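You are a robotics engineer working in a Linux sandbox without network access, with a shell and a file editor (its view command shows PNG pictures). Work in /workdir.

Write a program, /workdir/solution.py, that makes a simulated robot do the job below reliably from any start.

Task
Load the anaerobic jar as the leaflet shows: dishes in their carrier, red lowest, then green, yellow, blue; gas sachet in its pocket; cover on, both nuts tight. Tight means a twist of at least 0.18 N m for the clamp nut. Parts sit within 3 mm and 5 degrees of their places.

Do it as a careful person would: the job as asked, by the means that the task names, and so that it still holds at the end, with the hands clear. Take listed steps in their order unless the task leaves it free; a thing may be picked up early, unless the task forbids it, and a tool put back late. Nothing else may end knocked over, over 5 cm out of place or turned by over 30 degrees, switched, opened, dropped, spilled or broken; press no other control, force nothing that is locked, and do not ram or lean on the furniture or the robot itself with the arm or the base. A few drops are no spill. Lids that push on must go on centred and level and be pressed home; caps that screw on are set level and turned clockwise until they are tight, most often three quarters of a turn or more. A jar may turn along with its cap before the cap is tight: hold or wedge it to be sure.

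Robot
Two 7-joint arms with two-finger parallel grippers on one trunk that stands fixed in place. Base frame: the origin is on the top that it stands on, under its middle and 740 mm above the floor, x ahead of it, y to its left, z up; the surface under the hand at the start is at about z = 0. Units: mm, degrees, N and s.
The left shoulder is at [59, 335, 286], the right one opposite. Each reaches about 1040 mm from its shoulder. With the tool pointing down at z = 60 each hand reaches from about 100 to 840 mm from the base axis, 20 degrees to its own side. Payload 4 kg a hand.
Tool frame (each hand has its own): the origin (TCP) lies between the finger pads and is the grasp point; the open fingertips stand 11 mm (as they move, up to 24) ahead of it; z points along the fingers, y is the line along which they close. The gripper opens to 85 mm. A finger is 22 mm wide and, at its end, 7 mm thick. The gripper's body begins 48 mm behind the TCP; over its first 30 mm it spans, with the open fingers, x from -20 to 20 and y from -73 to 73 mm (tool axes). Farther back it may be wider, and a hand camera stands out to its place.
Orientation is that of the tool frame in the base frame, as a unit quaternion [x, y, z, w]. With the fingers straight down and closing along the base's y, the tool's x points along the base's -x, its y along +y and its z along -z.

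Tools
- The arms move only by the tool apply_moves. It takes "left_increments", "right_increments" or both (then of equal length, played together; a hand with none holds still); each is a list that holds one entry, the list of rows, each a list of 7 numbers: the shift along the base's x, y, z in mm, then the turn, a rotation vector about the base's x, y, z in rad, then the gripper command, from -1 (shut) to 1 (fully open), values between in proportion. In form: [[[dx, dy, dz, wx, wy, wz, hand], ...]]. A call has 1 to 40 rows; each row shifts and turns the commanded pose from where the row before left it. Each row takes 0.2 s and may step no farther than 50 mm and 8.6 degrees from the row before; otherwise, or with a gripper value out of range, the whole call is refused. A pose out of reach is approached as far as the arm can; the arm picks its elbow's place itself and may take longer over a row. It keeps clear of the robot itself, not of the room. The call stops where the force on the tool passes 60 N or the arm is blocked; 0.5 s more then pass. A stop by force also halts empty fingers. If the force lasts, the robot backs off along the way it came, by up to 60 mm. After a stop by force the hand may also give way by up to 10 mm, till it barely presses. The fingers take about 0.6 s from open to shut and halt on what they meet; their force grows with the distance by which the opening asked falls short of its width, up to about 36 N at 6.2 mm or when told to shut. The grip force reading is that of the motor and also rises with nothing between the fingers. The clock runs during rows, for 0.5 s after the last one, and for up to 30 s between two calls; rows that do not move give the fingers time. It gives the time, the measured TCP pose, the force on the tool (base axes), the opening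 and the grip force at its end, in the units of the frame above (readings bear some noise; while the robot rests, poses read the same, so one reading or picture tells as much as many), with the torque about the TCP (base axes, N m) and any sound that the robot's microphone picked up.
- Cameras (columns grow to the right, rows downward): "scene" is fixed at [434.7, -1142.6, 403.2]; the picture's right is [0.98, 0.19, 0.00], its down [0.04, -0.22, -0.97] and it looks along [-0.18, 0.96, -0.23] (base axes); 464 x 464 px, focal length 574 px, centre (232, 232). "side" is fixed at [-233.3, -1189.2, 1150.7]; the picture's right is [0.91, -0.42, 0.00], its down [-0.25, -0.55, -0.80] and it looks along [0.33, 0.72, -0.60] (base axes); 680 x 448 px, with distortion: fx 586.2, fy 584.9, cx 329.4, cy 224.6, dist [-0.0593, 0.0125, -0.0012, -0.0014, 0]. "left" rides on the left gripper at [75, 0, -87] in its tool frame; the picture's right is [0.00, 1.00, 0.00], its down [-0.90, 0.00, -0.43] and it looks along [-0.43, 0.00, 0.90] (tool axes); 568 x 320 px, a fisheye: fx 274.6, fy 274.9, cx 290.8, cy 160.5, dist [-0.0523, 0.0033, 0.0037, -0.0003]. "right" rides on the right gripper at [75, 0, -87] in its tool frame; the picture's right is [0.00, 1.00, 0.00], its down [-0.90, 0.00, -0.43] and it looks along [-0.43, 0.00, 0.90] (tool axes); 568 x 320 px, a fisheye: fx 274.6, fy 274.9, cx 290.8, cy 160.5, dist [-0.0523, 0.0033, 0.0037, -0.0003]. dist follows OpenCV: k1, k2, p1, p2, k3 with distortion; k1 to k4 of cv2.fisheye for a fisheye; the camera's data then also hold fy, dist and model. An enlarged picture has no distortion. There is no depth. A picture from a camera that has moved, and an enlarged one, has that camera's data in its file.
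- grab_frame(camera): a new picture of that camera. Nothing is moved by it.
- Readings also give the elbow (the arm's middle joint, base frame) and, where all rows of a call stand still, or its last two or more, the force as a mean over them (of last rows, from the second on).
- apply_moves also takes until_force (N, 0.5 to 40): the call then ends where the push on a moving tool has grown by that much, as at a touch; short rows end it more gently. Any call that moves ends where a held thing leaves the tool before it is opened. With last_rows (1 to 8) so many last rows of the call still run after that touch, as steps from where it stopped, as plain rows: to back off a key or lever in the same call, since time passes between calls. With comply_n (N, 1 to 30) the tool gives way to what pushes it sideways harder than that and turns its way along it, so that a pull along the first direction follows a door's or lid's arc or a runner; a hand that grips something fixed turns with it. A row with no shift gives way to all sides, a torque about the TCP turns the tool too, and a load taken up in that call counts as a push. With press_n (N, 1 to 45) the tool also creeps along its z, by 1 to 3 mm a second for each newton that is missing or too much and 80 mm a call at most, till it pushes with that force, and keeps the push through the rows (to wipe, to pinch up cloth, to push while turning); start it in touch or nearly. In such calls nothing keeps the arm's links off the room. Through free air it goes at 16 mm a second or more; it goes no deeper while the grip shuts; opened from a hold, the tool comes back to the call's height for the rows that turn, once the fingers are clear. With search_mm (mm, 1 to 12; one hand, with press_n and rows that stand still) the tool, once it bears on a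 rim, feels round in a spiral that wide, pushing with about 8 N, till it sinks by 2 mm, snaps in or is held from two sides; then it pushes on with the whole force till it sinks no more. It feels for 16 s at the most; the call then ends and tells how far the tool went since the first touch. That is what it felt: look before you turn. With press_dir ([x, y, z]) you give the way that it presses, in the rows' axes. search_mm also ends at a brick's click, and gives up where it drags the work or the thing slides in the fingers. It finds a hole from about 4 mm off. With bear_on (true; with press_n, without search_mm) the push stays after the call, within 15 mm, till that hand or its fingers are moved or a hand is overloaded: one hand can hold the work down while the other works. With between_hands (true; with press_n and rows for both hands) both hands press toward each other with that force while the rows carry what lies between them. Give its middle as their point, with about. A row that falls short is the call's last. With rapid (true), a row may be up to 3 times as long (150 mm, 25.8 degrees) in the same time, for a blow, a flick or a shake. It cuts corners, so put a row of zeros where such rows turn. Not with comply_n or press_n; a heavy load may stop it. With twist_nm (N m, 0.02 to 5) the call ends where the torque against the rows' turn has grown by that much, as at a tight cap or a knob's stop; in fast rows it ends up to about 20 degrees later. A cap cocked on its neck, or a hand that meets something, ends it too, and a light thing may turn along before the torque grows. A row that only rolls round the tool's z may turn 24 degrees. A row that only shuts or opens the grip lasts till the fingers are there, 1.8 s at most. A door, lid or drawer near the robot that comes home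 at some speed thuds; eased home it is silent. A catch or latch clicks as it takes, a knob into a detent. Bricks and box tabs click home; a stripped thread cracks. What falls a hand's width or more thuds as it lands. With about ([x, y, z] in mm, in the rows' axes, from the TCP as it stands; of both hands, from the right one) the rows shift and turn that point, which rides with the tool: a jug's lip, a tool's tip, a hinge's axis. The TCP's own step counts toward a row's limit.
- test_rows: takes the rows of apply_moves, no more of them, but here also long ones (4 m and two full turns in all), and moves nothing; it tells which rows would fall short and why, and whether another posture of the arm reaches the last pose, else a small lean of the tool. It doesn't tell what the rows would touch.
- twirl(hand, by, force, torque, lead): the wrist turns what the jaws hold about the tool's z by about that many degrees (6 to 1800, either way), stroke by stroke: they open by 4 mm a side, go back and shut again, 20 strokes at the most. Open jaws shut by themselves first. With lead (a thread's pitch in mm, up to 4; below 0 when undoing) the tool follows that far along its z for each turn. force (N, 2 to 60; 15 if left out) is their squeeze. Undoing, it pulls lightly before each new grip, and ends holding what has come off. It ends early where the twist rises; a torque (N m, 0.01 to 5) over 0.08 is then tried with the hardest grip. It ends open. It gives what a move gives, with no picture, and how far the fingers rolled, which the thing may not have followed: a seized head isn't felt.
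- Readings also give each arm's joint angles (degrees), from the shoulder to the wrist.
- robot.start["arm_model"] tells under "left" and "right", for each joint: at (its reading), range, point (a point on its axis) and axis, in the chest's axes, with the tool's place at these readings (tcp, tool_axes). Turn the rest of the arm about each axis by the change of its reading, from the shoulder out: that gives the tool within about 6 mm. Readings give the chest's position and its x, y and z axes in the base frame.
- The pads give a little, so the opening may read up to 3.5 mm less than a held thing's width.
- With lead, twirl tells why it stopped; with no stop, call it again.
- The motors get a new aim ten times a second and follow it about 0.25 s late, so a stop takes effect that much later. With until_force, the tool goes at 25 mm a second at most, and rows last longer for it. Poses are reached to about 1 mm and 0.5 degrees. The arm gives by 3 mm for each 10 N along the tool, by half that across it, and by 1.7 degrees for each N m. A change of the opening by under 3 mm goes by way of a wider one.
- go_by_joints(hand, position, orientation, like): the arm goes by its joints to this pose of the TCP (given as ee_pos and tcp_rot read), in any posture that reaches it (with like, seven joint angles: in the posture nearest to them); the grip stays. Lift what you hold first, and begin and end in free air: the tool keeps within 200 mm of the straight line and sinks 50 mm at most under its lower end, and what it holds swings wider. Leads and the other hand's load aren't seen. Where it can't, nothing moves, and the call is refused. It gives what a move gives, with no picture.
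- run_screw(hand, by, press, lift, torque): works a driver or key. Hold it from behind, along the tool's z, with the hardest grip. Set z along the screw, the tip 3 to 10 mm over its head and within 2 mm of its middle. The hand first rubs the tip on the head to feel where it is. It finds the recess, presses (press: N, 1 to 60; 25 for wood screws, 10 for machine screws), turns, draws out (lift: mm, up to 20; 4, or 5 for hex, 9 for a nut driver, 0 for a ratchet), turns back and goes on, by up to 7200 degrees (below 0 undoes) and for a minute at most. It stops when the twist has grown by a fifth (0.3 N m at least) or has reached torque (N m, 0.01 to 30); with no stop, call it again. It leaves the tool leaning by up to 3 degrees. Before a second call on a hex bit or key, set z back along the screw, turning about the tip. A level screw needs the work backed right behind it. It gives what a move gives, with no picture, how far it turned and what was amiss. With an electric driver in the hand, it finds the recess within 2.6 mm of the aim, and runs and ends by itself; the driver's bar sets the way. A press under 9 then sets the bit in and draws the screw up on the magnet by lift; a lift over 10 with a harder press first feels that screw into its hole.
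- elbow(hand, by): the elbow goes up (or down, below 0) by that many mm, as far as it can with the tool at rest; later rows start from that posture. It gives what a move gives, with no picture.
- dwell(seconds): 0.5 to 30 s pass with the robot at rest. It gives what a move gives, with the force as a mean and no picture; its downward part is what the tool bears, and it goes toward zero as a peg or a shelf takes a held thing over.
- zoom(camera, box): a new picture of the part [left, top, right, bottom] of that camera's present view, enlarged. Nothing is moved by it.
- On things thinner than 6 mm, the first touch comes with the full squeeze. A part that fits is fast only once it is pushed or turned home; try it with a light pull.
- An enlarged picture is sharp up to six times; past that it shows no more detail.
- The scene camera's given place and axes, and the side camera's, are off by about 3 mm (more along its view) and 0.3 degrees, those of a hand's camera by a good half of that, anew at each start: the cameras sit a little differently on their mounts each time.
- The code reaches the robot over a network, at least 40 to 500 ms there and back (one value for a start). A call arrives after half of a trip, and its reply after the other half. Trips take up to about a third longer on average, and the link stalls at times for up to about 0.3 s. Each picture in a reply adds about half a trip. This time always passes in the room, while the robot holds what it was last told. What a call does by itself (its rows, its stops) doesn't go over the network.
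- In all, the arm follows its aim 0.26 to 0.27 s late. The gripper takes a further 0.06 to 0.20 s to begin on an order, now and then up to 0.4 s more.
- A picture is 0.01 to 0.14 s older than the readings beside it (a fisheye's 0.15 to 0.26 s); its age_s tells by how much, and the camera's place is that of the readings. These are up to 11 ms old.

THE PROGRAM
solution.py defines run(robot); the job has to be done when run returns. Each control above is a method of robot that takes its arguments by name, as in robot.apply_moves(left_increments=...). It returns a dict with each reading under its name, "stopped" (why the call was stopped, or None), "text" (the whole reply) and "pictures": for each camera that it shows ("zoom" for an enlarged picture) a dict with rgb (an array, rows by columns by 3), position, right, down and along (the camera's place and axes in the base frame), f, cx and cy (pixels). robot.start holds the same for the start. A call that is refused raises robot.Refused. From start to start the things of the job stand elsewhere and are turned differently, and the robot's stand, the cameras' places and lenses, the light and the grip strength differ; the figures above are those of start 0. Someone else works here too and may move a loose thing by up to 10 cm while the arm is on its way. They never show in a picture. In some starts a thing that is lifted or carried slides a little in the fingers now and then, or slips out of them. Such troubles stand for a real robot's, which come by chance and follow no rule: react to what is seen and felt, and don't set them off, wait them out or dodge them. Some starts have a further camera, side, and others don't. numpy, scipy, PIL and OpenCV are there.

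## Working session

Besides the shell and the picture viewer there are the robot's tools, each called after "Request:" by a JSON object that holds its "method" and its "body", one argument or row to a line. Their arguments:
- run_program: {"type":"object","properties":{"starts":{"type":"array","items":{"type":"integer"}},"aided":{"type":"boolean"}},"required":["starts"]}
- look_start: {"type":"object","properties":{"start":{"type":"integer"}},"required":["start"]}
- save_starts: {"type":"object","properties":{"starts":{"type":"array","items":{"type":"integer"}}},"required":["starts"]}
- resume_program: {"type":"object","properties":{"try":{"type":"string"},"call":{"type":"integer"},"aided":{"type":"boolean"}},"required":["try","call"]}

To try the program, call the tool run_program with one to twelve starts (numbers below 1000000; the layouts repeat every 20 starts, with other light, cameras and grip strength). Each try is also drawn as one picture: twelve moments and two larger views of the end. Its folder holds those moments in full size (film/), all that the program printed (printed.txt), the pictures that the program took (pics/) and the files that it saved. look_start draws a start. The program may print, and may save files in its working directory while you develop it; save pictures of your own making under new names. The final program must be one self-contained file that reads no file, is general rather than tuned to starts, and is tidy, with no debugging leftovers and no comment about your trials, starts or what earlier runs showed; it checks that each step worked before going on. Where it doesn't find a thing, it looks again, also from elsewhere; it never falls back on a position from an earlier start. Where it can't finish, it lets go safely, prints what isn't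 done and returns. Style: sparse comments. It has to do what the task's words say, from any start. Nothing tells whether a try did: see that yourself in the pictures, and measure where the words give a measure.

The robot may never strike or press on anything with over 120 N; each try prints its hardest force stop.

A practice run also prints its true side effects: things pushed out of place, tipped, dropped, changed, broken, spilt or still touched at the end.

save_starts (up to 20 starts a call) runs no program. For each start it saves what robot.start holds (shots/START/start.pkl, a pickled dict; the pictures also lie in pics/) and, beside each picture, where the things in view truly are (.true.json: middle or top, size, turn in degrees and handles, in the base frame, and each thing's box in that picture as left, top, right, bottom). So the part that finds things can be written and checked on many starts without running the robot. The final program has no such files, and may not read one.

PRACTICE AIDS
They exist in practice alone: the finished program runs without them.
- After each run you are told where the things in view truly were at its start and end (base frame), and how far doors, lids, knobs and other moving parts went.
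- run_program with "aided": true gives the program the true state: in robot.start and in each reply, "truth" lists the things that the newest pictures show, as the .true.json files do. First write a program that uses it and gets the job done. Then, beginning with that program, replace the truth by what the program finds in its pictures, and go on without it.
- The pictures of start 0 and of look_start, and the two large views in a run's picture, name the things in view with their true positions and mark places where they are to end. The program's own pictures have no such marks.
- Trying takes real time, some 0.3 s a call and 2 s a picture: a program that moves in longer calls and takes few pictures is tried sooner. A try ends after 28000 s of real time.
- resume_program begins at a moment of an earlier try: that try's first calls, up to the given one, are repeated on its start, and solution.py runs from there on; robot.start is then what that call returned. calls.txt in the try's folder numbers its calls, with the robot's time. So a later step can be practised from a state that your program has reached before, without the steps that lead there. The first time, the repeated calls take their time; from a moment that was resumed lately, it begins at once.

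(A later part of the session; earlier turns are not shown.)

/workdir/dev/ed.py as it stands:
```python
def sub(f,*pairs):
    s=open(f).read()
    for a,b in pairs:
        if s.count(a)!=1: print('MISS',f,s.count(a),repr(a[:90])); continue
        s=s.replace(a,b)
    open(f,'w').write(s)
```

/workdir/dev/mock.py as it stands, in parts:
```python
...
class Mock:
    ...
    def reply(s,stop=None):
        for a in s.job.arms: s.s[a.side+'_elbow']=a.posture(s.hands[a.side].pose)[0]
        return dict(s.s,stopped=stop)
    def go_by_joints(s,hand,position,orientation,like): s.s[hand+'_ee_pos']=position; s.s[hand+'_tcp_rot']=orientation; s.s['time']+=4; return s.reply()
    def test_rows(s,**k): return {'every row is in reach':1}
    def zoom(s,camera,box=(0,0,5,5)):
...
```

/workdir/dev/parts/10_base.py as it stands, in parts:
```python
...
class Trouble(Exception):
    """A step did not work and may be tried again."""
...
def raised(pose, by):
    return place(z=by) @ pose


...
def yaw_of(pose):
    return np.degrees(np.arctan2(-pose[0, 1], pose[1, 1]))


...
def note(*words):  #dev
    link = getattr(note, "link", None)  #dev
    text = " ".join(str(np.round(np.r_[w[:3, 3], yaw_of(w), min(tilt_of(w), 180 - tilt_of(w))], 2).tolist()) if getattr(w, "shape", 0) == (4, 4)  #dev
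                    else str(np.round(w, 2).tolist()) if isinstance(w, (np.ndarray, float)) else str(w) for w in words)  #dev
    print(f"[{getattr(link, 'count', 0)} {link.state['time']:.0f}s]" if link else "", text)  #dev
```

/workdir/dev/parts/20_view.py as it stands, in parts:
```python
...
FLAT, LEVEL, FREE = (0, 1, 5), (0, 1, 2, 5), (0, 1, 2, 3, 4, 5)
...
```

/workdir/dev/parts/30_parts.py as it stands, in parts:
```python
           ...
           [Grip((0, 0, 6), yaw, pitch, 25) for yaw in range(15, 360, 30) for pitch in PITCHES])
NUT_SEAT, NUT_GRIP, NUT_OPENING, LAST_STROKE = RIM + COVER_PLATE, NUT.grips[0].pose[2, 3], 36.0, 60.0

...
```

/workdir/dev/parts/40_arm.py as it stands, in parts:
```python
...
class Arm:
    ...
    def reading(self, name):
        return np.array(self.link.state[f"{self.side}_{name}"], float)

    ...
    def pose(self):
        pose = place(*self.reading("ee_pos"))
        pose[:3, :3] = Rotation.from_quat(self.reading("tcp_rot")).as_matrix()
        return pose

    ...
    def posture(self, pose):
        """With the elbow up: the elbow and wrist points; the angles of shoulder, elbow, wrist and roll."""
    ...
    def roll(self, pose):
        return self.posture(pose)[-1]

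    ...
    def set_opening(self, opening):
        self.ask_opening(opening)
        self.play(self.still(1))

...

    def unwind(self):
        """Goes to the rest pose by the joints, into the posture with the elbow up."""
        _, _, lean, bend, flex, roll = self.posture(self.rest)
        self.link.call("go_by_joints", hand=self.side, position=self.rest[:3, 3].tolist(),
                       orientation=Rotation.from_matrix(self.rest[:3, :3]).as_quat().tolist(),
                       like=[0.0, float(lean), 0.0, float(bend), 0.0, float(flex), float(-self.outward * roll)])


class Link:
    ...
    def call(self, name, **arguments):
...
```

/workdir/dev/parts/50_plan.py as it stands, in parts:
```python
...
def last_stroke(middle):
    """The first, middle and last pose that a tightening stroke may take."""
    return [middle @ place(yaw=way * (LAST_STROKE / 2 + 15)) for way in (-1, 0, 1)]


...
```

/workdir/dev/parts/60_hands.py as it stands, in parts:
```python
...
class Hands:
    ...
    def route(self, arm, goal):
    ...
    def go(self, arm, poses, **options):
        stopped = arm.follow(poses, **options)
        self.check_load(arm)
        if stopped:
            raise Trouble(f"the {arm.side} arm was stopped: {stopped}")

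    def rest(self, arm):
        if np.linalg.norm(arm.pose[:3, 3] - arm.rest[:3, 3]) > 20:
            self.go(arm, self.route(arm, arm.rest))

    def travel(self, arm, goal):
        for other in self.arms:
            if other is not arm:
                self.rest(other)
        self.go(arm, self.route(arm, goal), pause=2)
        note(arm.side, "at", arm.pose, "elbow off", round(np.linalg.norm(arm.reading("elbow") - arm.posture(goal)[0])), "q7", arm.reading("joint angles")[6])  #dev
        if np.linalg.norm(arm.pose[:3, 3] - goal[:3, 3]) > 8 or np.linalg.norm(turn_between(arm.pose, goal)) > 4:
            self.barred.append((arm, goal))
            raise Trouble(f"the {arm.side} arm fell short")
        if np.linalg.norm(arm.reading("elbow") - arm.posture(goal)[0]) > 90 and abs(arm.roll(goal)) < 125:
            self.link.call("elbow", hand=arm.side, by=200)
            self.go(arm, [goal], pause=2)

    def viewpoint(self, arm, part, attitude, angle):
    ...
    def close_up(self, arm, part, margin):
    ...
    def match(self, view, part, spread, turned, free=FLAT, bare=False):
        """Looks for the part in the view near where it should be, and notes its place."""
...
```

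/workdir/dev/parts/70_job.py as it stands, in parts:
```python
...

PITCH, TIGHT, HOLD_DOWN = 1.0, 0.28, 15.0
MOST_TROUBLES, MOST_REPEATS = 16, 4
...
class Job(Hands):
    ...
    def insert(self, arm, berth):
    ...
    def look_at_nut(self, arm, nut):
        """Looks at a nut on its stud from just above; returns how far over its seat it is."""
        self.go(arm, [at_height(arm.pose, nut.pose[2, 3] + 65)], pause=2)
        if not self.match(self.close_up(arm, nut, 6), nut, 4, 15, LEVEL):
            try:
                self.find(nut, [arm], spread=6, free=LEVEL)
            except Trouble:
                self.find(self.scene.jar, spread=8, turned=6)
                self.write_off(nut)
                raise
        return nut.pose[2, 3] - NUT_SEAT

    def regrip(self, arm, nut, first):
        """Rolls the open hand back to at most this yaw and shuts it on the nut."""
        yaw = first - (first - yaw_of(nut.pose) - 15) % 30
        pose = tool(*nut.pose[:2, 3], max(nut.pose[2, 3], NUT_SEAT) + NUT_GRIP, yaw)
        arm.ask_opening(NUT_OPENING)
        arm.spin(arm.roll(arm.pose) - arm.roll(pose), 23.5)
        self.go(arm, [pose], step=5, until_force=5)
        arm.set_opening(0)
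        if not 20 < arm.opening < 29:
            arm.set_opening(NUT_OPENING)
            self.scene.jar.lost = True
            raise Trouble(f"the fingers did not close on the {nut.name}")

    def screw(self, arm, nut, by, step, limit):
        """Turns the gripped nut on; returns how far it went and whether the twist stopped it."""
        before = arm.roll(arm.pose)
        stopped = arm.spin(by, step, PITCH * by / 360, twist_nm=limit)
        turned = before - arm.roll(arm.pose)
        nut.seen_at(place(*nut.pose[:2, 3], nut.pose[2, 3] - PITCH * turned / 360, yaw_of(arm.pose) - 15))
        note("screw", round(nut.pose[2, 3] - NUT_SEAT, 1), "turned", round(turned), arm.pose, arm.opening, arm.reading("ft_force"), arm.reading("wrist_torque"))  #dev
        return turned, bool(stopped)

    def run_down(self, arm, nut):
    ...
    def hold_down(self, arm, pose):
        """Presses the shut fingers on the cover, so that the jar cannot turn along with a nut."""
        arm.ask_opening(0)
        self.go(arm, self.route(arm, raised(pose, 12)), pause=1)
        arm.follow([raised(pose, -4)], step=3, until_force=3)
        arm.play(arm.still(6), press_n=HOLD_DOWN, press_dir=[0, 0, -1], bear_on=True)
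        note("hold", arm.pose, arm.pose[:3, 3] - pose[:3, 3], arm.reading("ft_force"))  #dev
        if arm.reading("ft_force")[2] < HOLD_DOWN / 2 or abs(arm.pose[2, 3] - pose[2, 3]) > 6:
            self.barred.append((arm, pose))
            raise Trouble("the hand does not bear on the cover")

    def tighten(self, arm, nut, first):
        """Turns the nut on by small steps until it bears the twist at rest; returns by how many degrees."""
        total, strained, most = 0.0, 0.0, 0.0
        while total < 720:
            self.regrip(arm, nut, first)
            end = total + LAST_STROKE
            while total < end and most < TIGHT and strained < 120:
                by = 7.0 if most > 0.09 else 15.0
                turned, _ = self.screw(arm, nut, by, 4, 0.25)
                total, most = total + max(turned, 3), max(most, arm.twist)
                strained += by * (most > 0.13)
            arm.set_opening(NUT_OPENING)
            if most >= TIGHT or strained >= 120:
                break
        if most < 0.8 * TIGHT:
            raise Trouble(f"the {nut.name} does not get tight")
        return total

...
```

View /workdir/pics/m.png

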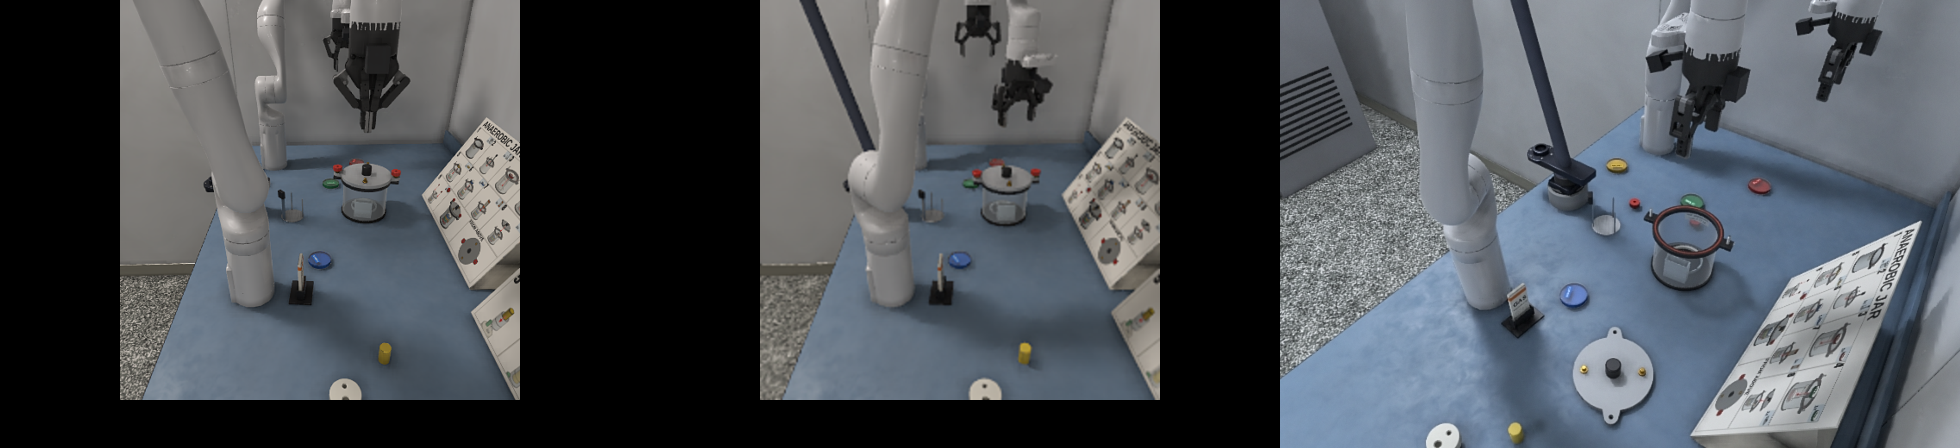

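```bash
cd /workdir/dev; python3 - <<'EOF'
import sys
sys.path.insert(0,'.')
from ed import sub
sub('parts/40_arm.py',
('''    def unwind(self):''','''    def raise_elbow(self, slack):
        """Brings the elbow back up if it has swung aside, where it might meet the room."""
        off = self.reading("elbow") - self.posture(self.pose)[0]
        if np.linalg.norm(off) > slack and abs(self.roll(self.pose)) < 135:
            self.link.call("elbow", hand=self.side, by=200)
            note("   elbow", self.side, off, "->", self.reading("elbow") - self.posture(self.pose)[0], "roll", self.roll(self.pose))  #dev

    def unwind(self):'''))
sub('parts/60_hands.py',
('''    def rest(self, arm):
        if np.linalg.norm(arm.pose[:3, 3] - arm.rest[:3, 3]) > 20:
            self.go(arm, self.route(arm, arm.rest))
''','''    def glide(self, arm, goal):
        way = self.route(arm, goal)
        legs = np.array_split(way, len(way) // 13 + 1)
        for leg in legs:
            arm.raise_elbow(70)
            self.go(arm, list(leg), pause=2 * (leg is legs[-1]))

    def rest(self, arm):
        if np.linalg.norm(arm.pose[:3, 3] - arm.rest[:3, 3]) > 20:
            self.glide(arm, arm.rest)
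'''),
('''        self.go(arm, self.route(arm, goal), pause=2)
''','''        self.glide(arm, goal)
'''),
('''round(np.linalg.norm(arm.reading("elbow") - arm.posture(goal)[0])), "q7", arm.reading("joint angles")[6])''','''np.round(arm.reading("elbow") - arm.posture(goal)[0]), "y", arm.reading("elbow")[1], "roll", round(arm.roll(goal)))'''),
('''        if np.linalg.norm(arm.reading("elbow") - arm.posture(goal)[0]) > 90 and abs(arm.roll(goal)) < 125:
            self.link.call("elbow", hand=arm.side, by=200)
            self.go(arm, [goal], pause=2)
''',''))
sub('parts/70_job.py',
('PITCH, TIGHT, HOLD_DOWN = 1.0, 0.28, 15.0','PITCH, TIGHT, HOLD_DOWN = 1.0, 0.3, 15.0'),
('''    def regrip(self, arm, nut, first):
        """Rolls the open hand back to at most this yaw and shuts it on the nut."""
        yaw = first - (first - yaw_of(nut.pose) - 15) % 30
''','''    def regrip(self, arm, nut, yaw):
        """Rolls the open hand back to this yaw and shuts it on the nut."""
'''),
('''        self.go(arm, [pose], step=5, until_force=5)
        arm.set_opening(0)
        if not 20 < arm.opening < 29:
            arm.set_opening(NUT_OPENING)
            self.scene.jar.lost = True
            raise Trouble(f"the fingers did not close on the {nut.name}")

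    def screw(self, arm, nut, by, step, limit):''','''        arm.raise_elbow(130)
        self.go(arm, [pose], step=5, until_force=5)
        arm.set_opening(0)
        self.check_grip(arm, nut)

    def check_grip(self, arm, nut):
        if not 22 < arm.opening < 29:
            arm.set_opening(NUT_OPENING)
            raise Trouble(f"the fingers are not on the {nut.name}")

    def screw(self, arm, nut, by, step, limit):'''),
('''  #dev
        return turned, bool(stopped)''','''  #dev
        self.check_grip(arm, nut)
        return turned, bool(stopped)'''),
('''        self.go(arm, self.route(arm, raised(pose, 12)), pause=1)
''','''        self.glide(arm, raised(pose, 12))
'''),
('''        total, strained, most = 0.0, 0.0, 0.0
        while total < 720:
            self.regrip(arm, nut, first)
            end = total + LAST_STROKE
            while total < end and most < TIGHT and strained < 120:
                by = 7.0 if most > 0.09 else 15.0
                turned, _ = self.screw(arm, nut, by, 4, 0.25)
                total, most = total + max(turned, 3), max(most, arm.twist)
                strained += by * (most > 0.13)
            arm.set_opening(NUT_OPENING)
            if most >= TIGHT or strained >= 120:
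                break
''','''        total, most, limit = 0.0, 0.0, 600.0
        while total < limit and most < TIGHT:
            self.regrip(arm, nut, first)
            end = total + LAST_STROKE
            while total < min(end, limit) and most < TIGHT:
                by = 5.0 if most > 0.1 or total < 10 else 10.0
                self.screw(arm, nut, by, 3.5, 1.0)
                total, most = total + by, max(most, arm.twist)
                limit = min(limit, total + 120) if most > 0.15 else limit
            arm.set_opening(NUT_OPENING)
'''),
("if not self.match(self.close_up(arm, nut, 6), nut, 4, 15, LEVEL):","if not self.match(self.close_up(arm, nut, 6), nut, 5, 15, LEVEL):"),
)
sub('parts/50_plan.py',('way * (LAST_STROKE / 2 + 15)','way * (LAST_STROKE / 2 + 5)'))
sub('parts/30_parts.py',('36.0, 60.0','36.0, 80.0'))
sub('mock.py',("    def test_rows(","    def elbow(s,**k): return s.reply()\n    def test_rows("))
EOF
cat > caps.py <<'EOF'
MOST_TROUBLES,MOST_REPEATS=7,2
EOF
./build_dev.sh; python3 mock.py 4 6 | cut -c1-200; ./build_dev.sh caps.py
```

```text
== 4
The jar is loaded and closed.
   True 861 s 72 pics 550 calls 2 detours 0 8 []
== 6
The jar is loaded and closed.
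   True 871 s 74 pics 557 calls 2 detours 1 8 []
```

Request:
{"method": "run_program", "body": {
  "starts": [44],
  "aided": true
}}

```text
start 44: the program ran to its end; ended at 165 s after 106 calls; force stops 0; side effects: none; picture: runs/019_start44/film.png
truly, at the start (base frame, mm): anaerobic jar middle [444.0, 69.0, 69.0], turned 177.0 degrees; dish carrier middle [137.0, 145.0, 50.0], turned -59.0 degrees; culture dish middle [329.0, 217.0, 8.0], turned 3.0 degrees; culture dish middle [448.0, 292.0, 8.0], turned 42.0 degrees; culture dish middle [318.0, 362.0, 8.0], turned 97.0 degrees; culture dish middle [156.0, -28.0, 8.0], turned -137.0 degrees; gas sachet middle [208.0, -176.0, 53.0], turned -101.0 degrees; jar cover middle [426.0, -163.0, 18.0], turned 109.0 degrees; clamp nut middle [264.0, 88.0, 9.0], turned -8.0 degrees; clamp nut middle [312.0, 147.0, 9.0], turned -50.0 degrees; sachet stand middle [208.0, -176.0, 15.0], turned -101.0 degrees; jar leaflet middle [694.0, 80.0, 133.0], turned -96.0 degrees; float bell middle [370.0, -360.0, 18.0], turned -90.0 degrees
truly, at the end (base frame, mm): anaerobic jar middle [444.0, 69.0, 69.0], turned 177.0 degrees; dish carrier middle [137.0, 145.0, 50.0], turned -59.0 degrees; culture dish middle [329.0, 217.0, 8.0], turned 3.0 degrees; culture dish middle [448.0, 292.0, 8.0], turned 42.0 degrees; culture dish middle [318.0, 362.0, 8.0], turned 97.0 degrees; culture dish middle [156.0, -28.0, 8.0], turned -137.0 degrees; gas sachet middle [208.0, -176.0, 53.0], turned -101.0 degrees; jar cover middle [426.0, -163.0, 18.0], turned 109.0 degrees; clamp nut middle [264.0, 88.0, 9.0], turned -8.0 degrees; clamp nut middle [312.0, 147.0, 9.0], turned -50.0 degrees; float bell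 middle [370.0, -360.0, 18.0], turned -90.0 degrees; silicone bung middle [290.0, -440.0, 16.0], turned -90.0 degrees; sachet stand middle [208.0, -176.0, 15.0], turned -101.0 degrees; fermentation flask middle [340.0, -600.0, 83.0], turned -90.0 degrees
Trying again: the right arm fell short.
Trying again: the right arm fell short.
Not done: the red dish is not in its place; the green dish is not in its place; the yellow dish is not in its place; the blue dish is not in its place; the carr
```

```bash
cd /workdir; ls runs | tail -5; ls dev dev/parts; wc -l dev/parts/*.py; grep -vE " at \[|lower|guesses|truth" runs/019_start44/log.txt | cut -c1-220 | tail -60
```

```text
015_start41
016_start42
017_start42
018_start43
019_start44
dev:
base0.py
build_dev.sh
caps.py
collect.py
collect2.py
devrun.py
dv.py
ed.py
f1.py
g1.py
g2.py
g3.py
g4.py
g5.py
geo.py
m0.pkl
mktruth.py
mock.py
mont.py
nut_test.py
nut_test2.py
p1.py
parts
s1.py
skip_dishes.py
t1.py
tab.py
truth.json
two_test.py

dev/parts:
10_base.py
20_view.py
30_parts.py
40_arm.py
45_survey.py
50_plan.py
60_hands.py
70_job.py
   83 dev/parts/10_base.py
  251 dev/parts/20_view.py
  169 dev/parts/30_parts.py
  183 dev/parts/40_arm.py
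   83 dev/parts/45_survey.py
  201 dev/parts/50_plan.py
  240 dev/parts/60_hands.py
  459 dev/parts/70_job.py
 1669 total
[3 10s] unwound [289.9, 329.9, 399.3, 90.16, 0.26] [1.7, -11.7, 1.6, 99.7, 0.2, 91.9, 89.7]
[4 13s] unwound [289.7, -330.5, 400.3, -90.0, 0.16] [3.2, -11.8, 2.6, 99.6, 0.5, 92.0, 89.4]
[38 56s] match green dish pic 9 [447.51, 291.47, -1.51, 42.29, 0.0] share 1.0 [0.64, 1.0, 0.69, 0.45] was [447.0, 294.0, 0.0, 0.0, 0.0]
[41 60s] match yellow dish pic 10 [317.23, 362.11, -1.67, 97.19, 0.0] share 1.0 [0.24, 1.0, 0.69, 0.7] was [321.0, 360.0, 0.0, 0.0, 0.0]
[44 64s] match red dish pic 11 [328.19, 215.79, -1.44, 3.52, 0.0] share 1.0 [1.0, 1.0, 1.0, 0.69] was [330.0, 219.0, 0.0, 0.0, 0.0]
[47 68s] match second nut pic 12 [310.76, 147.47, -1.78, -19.85, 0.0] share 1.0 [0.99, 0.99, 1.0, 0.99] was [312.0, 150.0, 0.0, 0.0, 0.0]
[50 71s] match first nut pic 13 [263.04, 88.01, -1.48, -7.68, 0.0] share 1.0 [1.0, 1.0, 0.99, 0.3] was [264.0, 90.0, 0.0, 0.0, 0.0]
[53 75s] match carrier pic 14 [133.33, 144.36, -2.46, -59.24, 0.0] share 0.81 [0.09, 0.81, 0.6, 0.52] was [138.0, 147.0, 0.0, 0.0, 0.0]
[56 79s] match blue dish pic 15 [155.85, -27.28, -1.16, -137.07, 0.0] share 1.0 [0.24, 1.0, 1.0, 0.69] was [162.0, -24.0, 0.0, 0.0, 0.0]
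[59 82s] match sachet pic 16 [208.64, -175.98, 2.43, 79.02, 0.0] share 1.0 [0.15, 0.62, 1.0, 0.61] was [210.0, -171.0, 5.0, -0.0, 0.0]
[61 85s]    elbow left [77.84, 10.39, -13.87] -> [57.95, 6.32, -6.82] roll 78.36
[63 88s] match cover pic 17 [424.82, -161.98, -0.99, -71.04, 0.0] share 0.99 [0.48, 0.99, 0.56, 0.51] was [426.0, -159.0, 0.0, 0.0, 0.0]
[66 92s] match jar pic 18 [444.11, 69.78, -1.42, 176.38, 0.0] share 0.86 [0.56, 0.86, 0.7, 0.56] was [444.0, 72.0, 0.0, 0.0, 0.0]
[70 99s] match jar pic 19 [443.75, 68.98, -1.61, 176.38, 0.0] share 0.9 [0.88, 0.88, 0.52, 0.9] was [444.11, 69.78, 0.0, 176.38, 0.0]
[74 105s] match jar pic 20 [444.05, 70.03, -1.11, 176.36, 0.0] share 0.86 [0.86, 0.85, 0.26, 0.2] was [443.75, 68.98, 0.0, 176.38, 0.0]
[77 110s]    elbow left [58.39, 69.68, -16.3] -> [2.49, 2.33, -1.44] roll -25.53
[79 113s] match jar pic 21 [444.75, 69.11, -1.45, 176.43, 0.0] share 0.91 [0.9, 0.9, 0.91, 0.61] was [444.05, 70.03, 0.0, 176.36, 0.0]
[79 113s] calibrated left [0.19, 1.33, -1.41, 0.2, 0.1, 0.05] [444.16, 69.39, 0.0, 176.37, 0.0] 0.93
[85 124s] match jar pic 22 [443.39, 68.15, 0.83, 176.48, 0.0] share 0.94 [0.94, 0.94, 0.94, 0.27] was [444.16, 69.39, 0.0, 176.37, 0.0]
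[89 130s] match jar pic 23 [443.91, 70.59, 0.54, 176.64, 0.0] share 0.9 [0.9, 0.9, 0.58, 0.3] was [443.39, 68.15, 0.0, 176.48, 0.0]
[93 136s] match jar pic 24 [446.02, 68.96, 1.05, 176.68, 0.0] share 0.85 [0.85, 0.85, 0.85, 0.22] was [443.91, 70.59, 0.0, 176.64, 0.0]
[93 136s] calibrated right [-0.1, 1.76, 1.22, 0.21, 0.14, 0.07] [444.43, 69.29, 0.0, 176.59, 0.0] 0.95
[93 136s] plan red dish 0.85 ('right', 0)
[96 139s]    elbow right [-62.5, 76.6, -22.57] -> [-39.27, 44.6, -5.66] roll -74.58
Trying again: the right arm fell short.
[98 146s] plan red dish 0.51 ('right', 0)
Trying again: the right arm fell short.
Not done: the red dish is not in its place; the green dish is not in its place; the yellow dish is not in its place; the blue dish is not in its place; the carrier is not in its place; the sachet is not in its place; the
```

```bash
cd /workdir/dev; cat parts/10_base.py parts/40_arm.py
```

```text
"""Loads the anaerobic jar: dishes into the carrier, carrier and sachet into the jar, cover, nuts.

Units are mm, degrees and N. Poses are 4 x 4 matrices; a part's origin is the middle of its foot.
"""
import functools
import itertools

import cv2
import numpy as np
from scipy import ndimage
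from scipy.spatial import cKDTree
from scipy.spatial.transform import Rotation


class Trouble(Exception):
    """A step did not work and may be tried again."""


def place(x=0.0, y=0.0, z=0.0, yaw=0.0):
    c, s = np.cos(np.radians(yaw)), np.sin(np.radians(yaw))
    return np.array([[c, -s, 0, x], [s, c, 0, y], [0, 0, 1, z], [0, 0, 0, 1.0]])


def turn(vector):
    pose = np.eye(4)
    pose[:3, :3] = Rotation.from_rotvec(vector, degrees=True).as_matrix()
    return pose


def tool(x, y, z, yaw, pitch=0.0):
    """Fingers down, camera looking along yaw; a positive pitch swings the fingers to the camera's side."""
    return place(x, y, z, yaw) @ turn([0, 180 + pitch, 0])


def raised(pose, by):
    return place(z=by) @ pose


def at_height(pose, z):
    return raised(pose, z - pose[2, 3])


def carry(pose, points):
    return np.asarray(points, float) @ pose[:3, :3].T + pose[:3, 3]


def inverse(pose):
    return np.linalg.inv(pose)


def yaw_of(pose):
    return np.degrees(np.arctan2(-pose[0, 1], pose[1, 1]))


def tilt_of(pose):
    return np.degrees(np.arccos(np.clip(pose[2, 2], -1, 1)))


def wrap(angle, period=360.0):
    return (angle + period / 2) % period - period / 2


def turn_between(a, b):
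    return Rotation.from_matrix(b[:3, :3] @ a[:3, :3].T).as_rotvec(degrees=True)


def apart(a, b):
    return float(np.linalg.norm(a[:2, 3] - b[:2, 3]))


def unit(v):
    return v / (np.linalg.norm(v, axis=-1, keepdims=True) + 1e-12)


def ramp(value, low, high):
    return np.clip((value - low) / (high - low), 0.0, 1.0)


def note(*words):  #dev
    link = getattr(note, "link", None)  #dev
    text = " ".join(str(np.round(np.r_[w[:3, 3], yaw_of(w), min(tilt_of(w), 180 - tilt_of(w))], 2).tolist()) if getattr(w, "shape", 0) == (4, 4)  #dev
                    else str(np.round(w, 2).tolist()) if isinstance(w, (np.ndarray, float)) else str(w) for w in words)  #dev
    print(f"[{getattr(link, 'count', 0)} {link.state['time']:.0f}s]" if link else "", text)  #dev
# ---------------------------------------------------------------- arms

FULL_OPENING, STRIDE, SPIN = 85.0, 45.0, 8.4


class Arm:
    def __init__(self, link, side):
        self.link, self.side = link, side
        self.outward = 1 if side == "left" else -1
        model = link.reply["arm_model"][side]
        joints = np.array(model["point"]) + link.reply["chest position"]
        self.shoulder = np.array([*joints[0, :2], joints[1, 2]])
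        self.upper = np.linalg.norm(joints[3] - self.shoulder)
        self.fore = np.linalg.norm(joints[5] - joints[3])
        self.hand = np.linalg.norm(np.subtract(model["tcp"], model["point"][5]))
        self.mount = np.zeros(6)
        self.grip = 1.0
        self.first_view = View(link.reply["pictures"][side], self.mount, self.pose, self.opening)
        self.rest = tool(290, self.shoulder[1], 400, 90 * self.outward)
        self.calibrated = False

    def reading(self, name):
        return np.array(self.link.state[f"{self.side}_{name}"], float)

    @property
    def pose(self):
        pose = place(*self.reading("ee_pos"))
        pose[:3, :3] = Rotation.from_quat(self.reading("tcp_rot")).as_matrix()
        return pose

    @property
    def opening(self):
        return float(self.reading("width"))

    @property
    def twist(self):
        """The torque against a clockwise turn."""
        return float(self.reading("wrist_torque")[2])

    def posture(self, pose):
        """With the elbow up: the elbow and wrist points; the angles of shoulder, elbow, wrist and roll."""
        axis = pose[:3, 2]
        wrist = pose[:3, 3] - self.hand * axis
        dx, dy, dz = wrist - self.shoulder
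        out = np.hypot(dx, dy) + 1e-9
        cosine = (out ** 2 + dz ** 2 - self.upper ** 2 - self.fore ** 2) / (2 * self.upper * self.fore)
        bend = np.arccos(np.clip(cosine, -1, 1))
        lean = np.arctan2(out, dz) - np.arctan2(self.fore * np.sin(bend), self.upper + self.fore * np.cos(bend))
        elbow = self.shoulder + self.upper * np.array([np.sin(lean) * dx / out, np.sin(lean) * dy / out, np.cos(lean)])
        fore = unit(wrist - elbow)
        across = np.array([-dy, dx, 0.0]) / out
        hinge = np.cross(fore, axis)
        hinge = hinge * np.sign(hinge @ across) + 0.05 * across
        roll = np.arctan2(hinge @ pose[:3, 0], -hinge @ pose[:3, 1])
        flex = np.arccos(np.clip(fore @ axis, -1, 1))
        return elbow, wrist, *np.degrees([lean, bend, flex, roll])

    def skeleton(self, pose):
        """Points along the middle of the arm and the hand, and out to the camera."""
        elbow, wrist = self.posture(pose)[:2]
        palm, camera = carry(pose, [(0, 0, -70), (60, 0, -110)])
        return np.vstack([np.linspace(a, b, 8) for a, b in ((camera, palm), (palm, wrist), (wrist, elbow))])

    def roll(self, pose):
        return self.posture(pose)[-1]

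    def reach(self, pose):
        """From 0 (out of reach) to 1 (all joints well inside their ranges)."""
        _, wrist, _, bend, flex, roll = self.posture(pose)
        out = wrist[:2] - self.shoulder[:2]
        bearing = np.degrees(np.arctan2(out[1], out[0])) * self.outward
        return float(min(ramp(bend, 143.5, 137), ramp(bend, 18, 40), ramp(flex, 114, 102), ramp(abs(roll), 170, 115),
                         ramp(np.linalg.norm(out), 150, 220), ramp(bearing, -125, -105), ramp(bearing, 75, 50)))

    def sweep(self, start, end):
        """Poses from start to end round the arm's base, the wrist rolling the way that it can."""
        ends = []
        for pose in (start, end):
            x, y = pose[:2, 3] - self.shoulder[:2]
            lean = Rotation.from_matrix((inverse(tool(0, 0, 0, yaw_of(pose))) @ pose)[:3, :3]).as_rotvec(degrees=True)
            bearing = np.degrees(np.arctan2(y, x))
            roll = self.roll(pose)
            roll += wrap(yaw_of(pose) - bearing + 180 - roll)
            ends.append(np.array([np.hypot(x, y), bearing, pose[2, 3], roll + bearing - 180, *lean]))
        change = ends[1] - ends[0]
        length = np.linalg.norm([change[0], np.radians(change[1]) * max(ends[0][0], ends[1][0]), change[2]])
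        count = int(max(length / STRIDE, np.linalg.norm(change[3:]) / SPIN) * 1.05) + 1
        poses = []
        for out, bearing, z, yaw, *lean in np.linspace(*ends, count + 1):
            x, y = self.shoulder[:2] + out * np.array([np.cos(np.radians(bearing)), np.sin(np.radians(bearing))])
            poses.append(tool(x, y, z, yaw) @ turn(lean))
        return poses

    def rows(self, poses, step, spin):
        """Rows through the poses, slowing down at the ends and at corners."""
        poses = [self.pose, *poses]
        legs = [np.r_[b[:3, 3] - a[:3, 3], turn_between(a, b)] for a, b in zip(poses, poses[1:])]
        legs = [leg for leg in legs if np.abs(leg).max() > 0.02] or [np.zeros(6)]
        rows = []
        for before, leg, after in zip([None, *legs], legs, [*legs[1:], None]):
            size = max(np.linalg.norm(leg[:3]) / step, np.linalg.norm(leg[3:]) / spin)
            shares = np.ones(max(1, int(np.ceil(size))))
            if np.linalg.norm(leg[:3]) > 12 < step:
                if before is None or unit(before[:3]) @ unit(leg[:3]) < 0.7:
                    shares = np.r_[0.4, shares]
                if after is None or unit(after[:3]) @ unit(leg[:3]) < 0.7:
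                    shares = np.r_[shares, 0.5, 0.2]
            rows += [np.r_[leg[:3], np.radians(leg[3:])] * share for share in shares / shares.sum()]
        return [[*map(float, row), self.grip] for row in rows]

    def still(self, count):
        return [[0.0] * 6 + [self.grip]] * count

    def play(self, rows, **options):
        for first in range(0, len(rows), 40):
            reply = self.link.call("apply_moves", **{f"{self.side}_increments": [rows[first:first + 40]]}, **options)
            if reply["stopped"]:
                return reply["stopped"]
        return None

    def follow(self, poses, step=STRIDE, pause=0, **options):
        """Goes through the poses; returns why it stopped short, if it did."""
        return self.play(self.rows(poses, step, SPIN) + self.still(pause), **options)

    def can_follow(self, poses):
        rows = self.rows(poses[::-(len(poses) // 20 + 1)][::-1], 1e4, 1e4)
        return "every row is in reach" in self.link.call("test_rows", **{f"{self.side}_increments": [rows]})

    def settle(self, pose, within=0.5, tries=4):
        for _ in range(tries):
            off = pose[:3, 3] - self.pose[:3, 3]
            if np.linalg.norm(off * [1, 1, 0.5]) < within and np.linalg.norm(turn_between(self.pose, pose)) < 0.3:
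                return
            self.follow([pose], step=10)

    def ask_opening(self, opening):
        self.grip = float(np.clip(2 * opening / FULL_OPENING - 1, -1, 1))

    def set_opening(self, opening):
        self.ask_opening(opening)
        self.play(self.still(1))

    def spin(self, by, step, sink=0.0, **options):
        """Rolls the upright tool clockwise by so many degrees; returns why it stopped short, if it did."""
        count = max(1, int(np.ceil(abs(by) / step)))
        return self.play([[0.0, 0.0, -sink / count, 0.0, 0.0, -float(np.radians(by)) / count, self.grip]] * count, **options)

    def raise_elbow(self, slack):
        """Brings the elbow back up if it has swung aside, where it might meet the room."""
        off = self.reading("elbow") - self.posture(self.pose)[0]
        if np.linalg.norm(off) > slack and abs(self.roll(self.pose)) < 135:
            self.link.call("elbow", hand=self.side, by=200)
            note("   elbow", self.side, off, "->", self.reading("elbow") - self.posture(self.pose)[0], "roll", self.roll(self.pose))  #dev

    def unwind(self):
        """Goes to the rest pose by the joints, into the posture with the elbow up."""
        _, _, lean, bend, flex, roll = self.posture(self.rest)
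        self.link.call("go_by_joints", hand=self.side, position=self.rest[:3, 3].tolist(),
                       orientation=Rotation.from_matrix(self.rest[:3, :3]).as_quat().tolist(),
                       like=[0.0, float(lean), 0.0, float(bend), 0.0, float(flex), float(-self.outward * roll)])


class Link:
    """Passes calls to the robot and keeps its latest readings."""

    def __init__(self, robot):
        self.robot, self.reply, self.state = robot, robot.start, dict(robot.start)
        note.link = self  #dev

    def call(self, name, **arguments):
        try:
            self.reply = getattr(self.robot, name)(**arguments)
        except self.robot.Refused as refusal:
            raise Trouble(f"{name} was refused: {refusal}") from None
        self.state.update(self.reply)
        self.count = getattr(self, "count", 0) + 1  #dev
        self.shots = getattr(self, "shots", 0) + (name in ("zoom", "grab_frame"))  #dev
        if self.reply.get("stopped"): note("   STOP", name, self.reply["stopped"][:110])  #dev
        for k in self.reply:  #dev
            if "sound" in k or "heard" in k: note("   SOUND", k, self.reply[k])  #dev
        return self.reply
```

```bash
cd /workdir/dev; cat parts/60_hands.py
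```

```text
# ---------------------------------------------------------------- moving and looking

class Hands:
    """Takes the arms about the bench and finds the parts with their cameras."""

    def __init__(self, robot):
        self.link = Link(robot)
        self.arms = [Arm(self.link, side) for side in ("left", "right")]
        self.scene = Scene(self.arms)
        self.barred = []
        self.surveys = 0

    def hang(self, arm, pose):
        """How far the hand or its load comes below the TCP."""
        load = self.scene.held_by(arm)
        points = [[0, 0, tip_ahead(0)], *(carry(load.offset, load.kind.solid) if load else [])]
        return -np.min(np.array(points) @ pose[2, :3])

    def above(self, arm, pose, level=CRUISE):
        return at_height(pose, max(pose[2, 3], level + self.hang(arm, pose)))

    def route(self, arm, goal):
        obstacles, load = self.scene.obstacles(), self.scene.held_by(arm)
        hub = tool(370, 220 * arm.outward, 0, 180)
        cruise = max([CRUISE, *(part.pose[2, 3] + part.kind.height + 12 for part in self.scene.placed())])
        for level, stops in itertools.product(cruise + np.array([0, 70, 140]), ([], [hub])):
            marks = [self.above(arm, pose, level) for pose in (arm.pose, *stops, goal)]
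            way = [pose for start, end in zip(marks, marks[1:]) for pose in arm.sweep(start, end)]
            room = [clearance(pose, arm.opening, obstacles, load) for pose in way]
            if min(room) > min(0, room[0] - 1, room[-1] - 1) and arm.can_follow([*way, goal]):
                return [*way, goal]
        self.barred.append((arm, goal))
        raise Trouble(f"the {arm.side} hand has no way there")

    def write_off(self, part):
        """Takes the part for fallen; it is looked for again."""
        part.offset, part.holder = place(*part.pose[:2, 3], 0, yaw_of(part.pose)), None
        part.lost, part.seated = True, False

    def check_load(self, arm):
        load = self.scene.held_by(arm)
        if load and arm.opening < load.grip.width - 6:
            self.write_off(load)
            raise Trouble(f"the {load.name} slipped out of the fingers")

    def go(self, arm, poses, **options):
        stopped = arm.follow(poses, **options)
        self.check_load(arm)
        if stopped:
            raise Trouble(f"the {arm.side} arm was stopped: {stopped}")

    def glide(self, arm, goal):
        way = self.route(arm, goal)
        legs = np.array_split(way, len(way) // 13 + 1)
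        for leg in legs:
            arm.raise_elbow(70)
            self.go(arm, list(leg), pause=2 * (leg is legs[-1]))

    def rest(self, arm):
        if np.linalg.norm(arm.pose[:3, 3] - arm.rest[:3, 3]) > 20:
            self.glide(arm, arm.rest)

    def travel(self, arm, goal):
        for other in self.arms:
            if other is not arm:
                self.rest(other)
        self.glide(arm, goal)
        note(arm.side, "at", arm.pose, "elbow off", np.round(arm.reading("elbow") - arm.posture(goal)[0]), "y", arm.reading("elbow")[1], "roll", round(arm.roll(goal)))  #dev
        if np.linalg.norm(arm.pose[:3, 3] - goal[:3, 3]) > 8 or np.linalg.norm(turn_between(arm.pose, goal)) > 4:
            self.barred.append((arm, goal))
            raise Trouble(f"the {arm.side} arm fell short")

    def viewpoint(self, arm, part, attitude, angle):
        """The pose with this attitude from which the camera has the part at that angle from the tool's axis."""
        middle = carry(part.pose, [0, 0, part.kind.height / 2])
        load, level = self.scene.held_by(arm), max(CRUISE, part.pose[2, 3] + part.kind.height + 15)
        if part is self.scene.jar and self.scene.cover.holder is part:
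            middle, level = middle + [0, 0, 55], 275
        elif part.kind is STUD:
            level = 172
        elif part.kind.radius > 60 and not load:
            level += 45
        pose = self.above(arm, at_height(attitude, 0), level)
        eye, ray = carry(pose, CAMERA_AT), pose[:3, :3] @ [-np.sin(np.radians(angle)), 0, np.cos(np.radians(angle))]
        return place(*(middle - eye - ray * (middle[2] - eye[2]) / ray[2])) @ pose

    def viewpoints(self, part, arms, liked=None):
        """Arms and poses for a look at the part, the handiest first."""
        found = []
        for arm in arms:
            load, start = self.scene.held_by(arm), arm.pose if liked is None else liked
            attitude = start if load else tool(0, 0, 0, yaw_of(start))
            angles = (20, 8, 32) if not load else {COVER: (0,), NUT: (4, 12)}.get(load.kind, (6, 12))
            obstacles = self.scene.obstacles(arm)
            for yaw, angle in itertools.product(range(-180, 180, 30), angles):
                pose = self.viewpoint(arm, part, place(yaw=yaw) @ attitude, angle)
                score = rate(arm, pose, arm.opening, obstacles, load)
                if score > 0:
                    effort = abs(yaw) / 700 + abs(angle - angles[0]) / 150 + apart(pose, arm.pose) / 3000
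                    found.append((score - effort - 0.1 * (apart(arm.pose, arm.rest) < 20), arm, pose))
        return [(arm, pose) for _, arm, pose in sorted(found, key=lambda entry: -entry[0])]

    def picture(self, arm, box=None, subject=None):
        if box is None:
            picture = self.link.call("grab_frame", camera=arm.side)["pictures"][arm.side]
        else:
            picture = self.link.call("zoom", camera=arm.side, box=box)["pictures"]["zoom"]
        view = View(picture, arm.mount, arm.pose, arm.opening)
        view.index = self.link.shots  #dev
        load = self.scene.held_by(arm)
        if load and load is not subject:
            view.hide(carry(load.pose, load.kind.solid))
        return view

    def close_up(self, arm, part, margin):
        points = carry(part.pose, part.kind.solid)
        pixels = arm.first_view.project(carry(arm.first_view.tool @ inverse(arm.pose), points))
        size = np.array(arm.first_view.rgb.shape[1::-1])
        spare = margin * arm.first_view.focal[0] / np.linalg.norm(points.mean(0) - carry(arm.pose, CAMERA_AT))
        half = np.minimum(max(48, np.ptp(pixels, axis=0).max() / 2 + spare), size / 2)
        centre = np.clip((pixels.min(0) + pixels.max(0)) / 2, half, size - half)
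        return self.picture(arm, [int(v) for v in (*(centre - half), *(centre + half))], part)

    def match(self, view, part, spread, turned, free=FLAT, bare=False):
        """Looks for the part in the view near where it should be, and notes its place."""
        edges, turned = self.scene.shape(part, bare), min(turned, part.kind.period / 2)
        yaws = np.arange(-turned, turned + 0.1, 5 if part.kind.radius < 60 else 3)
        try:
            starts = [part.pose, *search(view, edges, part.pose, spread, yaws, min(2.0, part.kind.radius / 6))]
            fits = [fit([view], edges, start, free, FINE if part.kind is STUD else COARSE) for start in starts]
        except Trouble:
            return False
        pose, share = max(fits, key=lambda entry: entry[1])
        note("match", part.name, "pic", view.index, pose, "share", share, [round(f[1], 2) for f in fits], "was", part.pose)  #dev
        keep(view, part, pose, share)  #dev
        if share < (0.7 if part in self.scene.dishes else 0.55):
            return False
        self.scene.note_place(part, pose)
        return True

    def find(self, part, arms=None, liked=None, spread=14, turned=180, free=FLAT, sides=3):
        """Goes to look at the part, from other sides too if need be; returns the arm and its view."""
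        tried = []
        for arm, pose in self.viewpoints(part, arms or self.arms, liked):
            if len(tried) < sides and all(abs(wrap(yaw_of(pose) - yaw)) > 50 for yaw in tried):
                tried.append(yaw_of(pose))
                self.travel(arm, pose)
                view = self.close_up(arm, part, spread)
                if self.match(view, part, spread, turned, free):
                    return arm, view
        part.root().lost = True
        raise Trouble(f"the {part.name} is not where it was expected")

    def calibrate(self, arm):
        """Finds how the camera sits on the hand from views of the jar at different wrist angles."""
        jar, views = self.scene.jar, []
        options = [pose for _, pose in self.viewpoints(jar, [arm])]
        chosen = options[:1]
        while options and len(chosen) < 3:
            chosen.append(max(options, key=lambda pose: min(100, *(abs(wrap(yaw_of(pose) - yaw_of(other))) for other in chosen))))
        chosen.sort(key=arm.roll, reverse=bool(arm.roll(arm.pose) > 0))
        for pose in chosen:
            self.travel(arm, pose)
            view, before = self.close_up(arm, jar, 12), jar.pose
            if self.match(view, jar, 14, 9, LEVEL):
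                jar.offset[2, 3] = 0.0
                views = [*views, view] if apart(before, jar.pose) < 8 else [view]
        jar.lost = len(views) < 2
        if jar.lost:
            raise Trouble("the jar is not where it was expected")
        pose, share = fit(views, JAR.edges, jar.pose, ranges=(4, 3, 2, 1.5, 0.8, 0.6), mounts=True)
        note("calibrated", arm.side, arm.mount, pose, share)  #dev
        if share < 0.5:
            arm.mount[:] = 0.0
            raise Trouble(f"the views of the {arm.side} camera do not agree")
        jar.seen_at(pose)
        arm.calibrated = True

    def survey(self):
        """Wide pictures of the whole bench, from other places each time."""
        views, shifted = [], (0, -45, 25)[self.surveys % 3]
        self.surveys += 1
        for arm in sorted(self.arms, key=lambda arm: -apart(arm.pose, arm.rest)):
            if not self.scene.held_by(arm):
                arm.ask_opening(FULL_OPENING)
            for x, y, yaw in ((290, 330, 90), (380, 350, 180), (400, 120, 180), (400, 250, -90)):
                self.travel(arm, tool(x + shifted, y * arm.outward, 400, yaw * arm.outward))
                views.append(self.picture(arm))
        return Chart(views)

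    def guesses(self, chart, part):
        """Places where the part may stand, the likeliest first."""
        last = part.offset
        others = [other for other in self.scene.placed() if other.holder is None and other is not part and not other.lost]
        found = [(score * (1.0 if last is None or apart(last, pose) < 160 else 0.5), pose)
                 for score, pose in chart.candidates(*self.scene.signs(part))
                 if all(apart(pose, other.pose) > 0.7 * other.kind.radius + 8 for other in others)]
        note("guesses", part.name, [(round(s, 2), p[:2, 3].tolist()) for s, p in found[:3]])  #dev
        return [pose for _, pose in sorted(found, key=lambda entry: -entry[0])[:3]]

    def take_stock(self):
        """Surveys the bench and measures every part whose place is not known."""
        scene, chart, options = self.scene, self.survey(), {}
        for part in (part for part in scene.parts if part.holder is None):
            places = self.guesses(chart, part)
            if part is scene.stand and not scene.riders(part):
                part.offset = next((pose for pose in places if 15 < apart(pose, part.pose) < 130), part.offset)
            elif part.lost or not any(apart(pose, part.pose) < 12 for pose in places):
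                options[part] = places + ([] if part.offset is None else [part.offset])
                part.offset, part.lost = next(iter(options[part]), None), False
        scene.surroundings = chart.surroundings(scene.placed())
        for part in options:
            part.lost = True
        while options:
            active = max(self.arms, key=lambda arm: apart(arm.pose, arm.rest))
            part = min(options, key=lambda part: apart(part.offset, active.pose) if options[part] else 0)
            self.confirm(part, options.pop(part))
        scene.surroundings = chart.surroundings(scene.placed())
        missing = [part.name for part in scene.parts if part.lost]
        if missing:
            raise Trouble(f"not found: {', '.join(missing)}")

    def confirm(self, part, places):
        arms = [arm for arm in self.arms if not self.scene.held_by(arm)]
        for pose in places:
            part.offset = pose
            try:
                self.find(self.scene.sachet if part is self.scene.stand else part, arms,
                          free=FLAT if all(arm.calibrated for arm in arms) else LEVEL, sides=2)
            except Trouble:
                continue
            for thing, z in ((part, 0.0), *[(rider, SACHET_FOOT) for rider in self.scene.riders(self.scene.stand)]):
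                thing.offset[2, 3] = z
            part.lost = any(other is not part and other.holder is None and not other.lost
                            and apart(other.pose, part.pose) < 12 for other in self.scene.placed())
            if not part.lost:
                return
        part.offset = places[-1] if places else None
```

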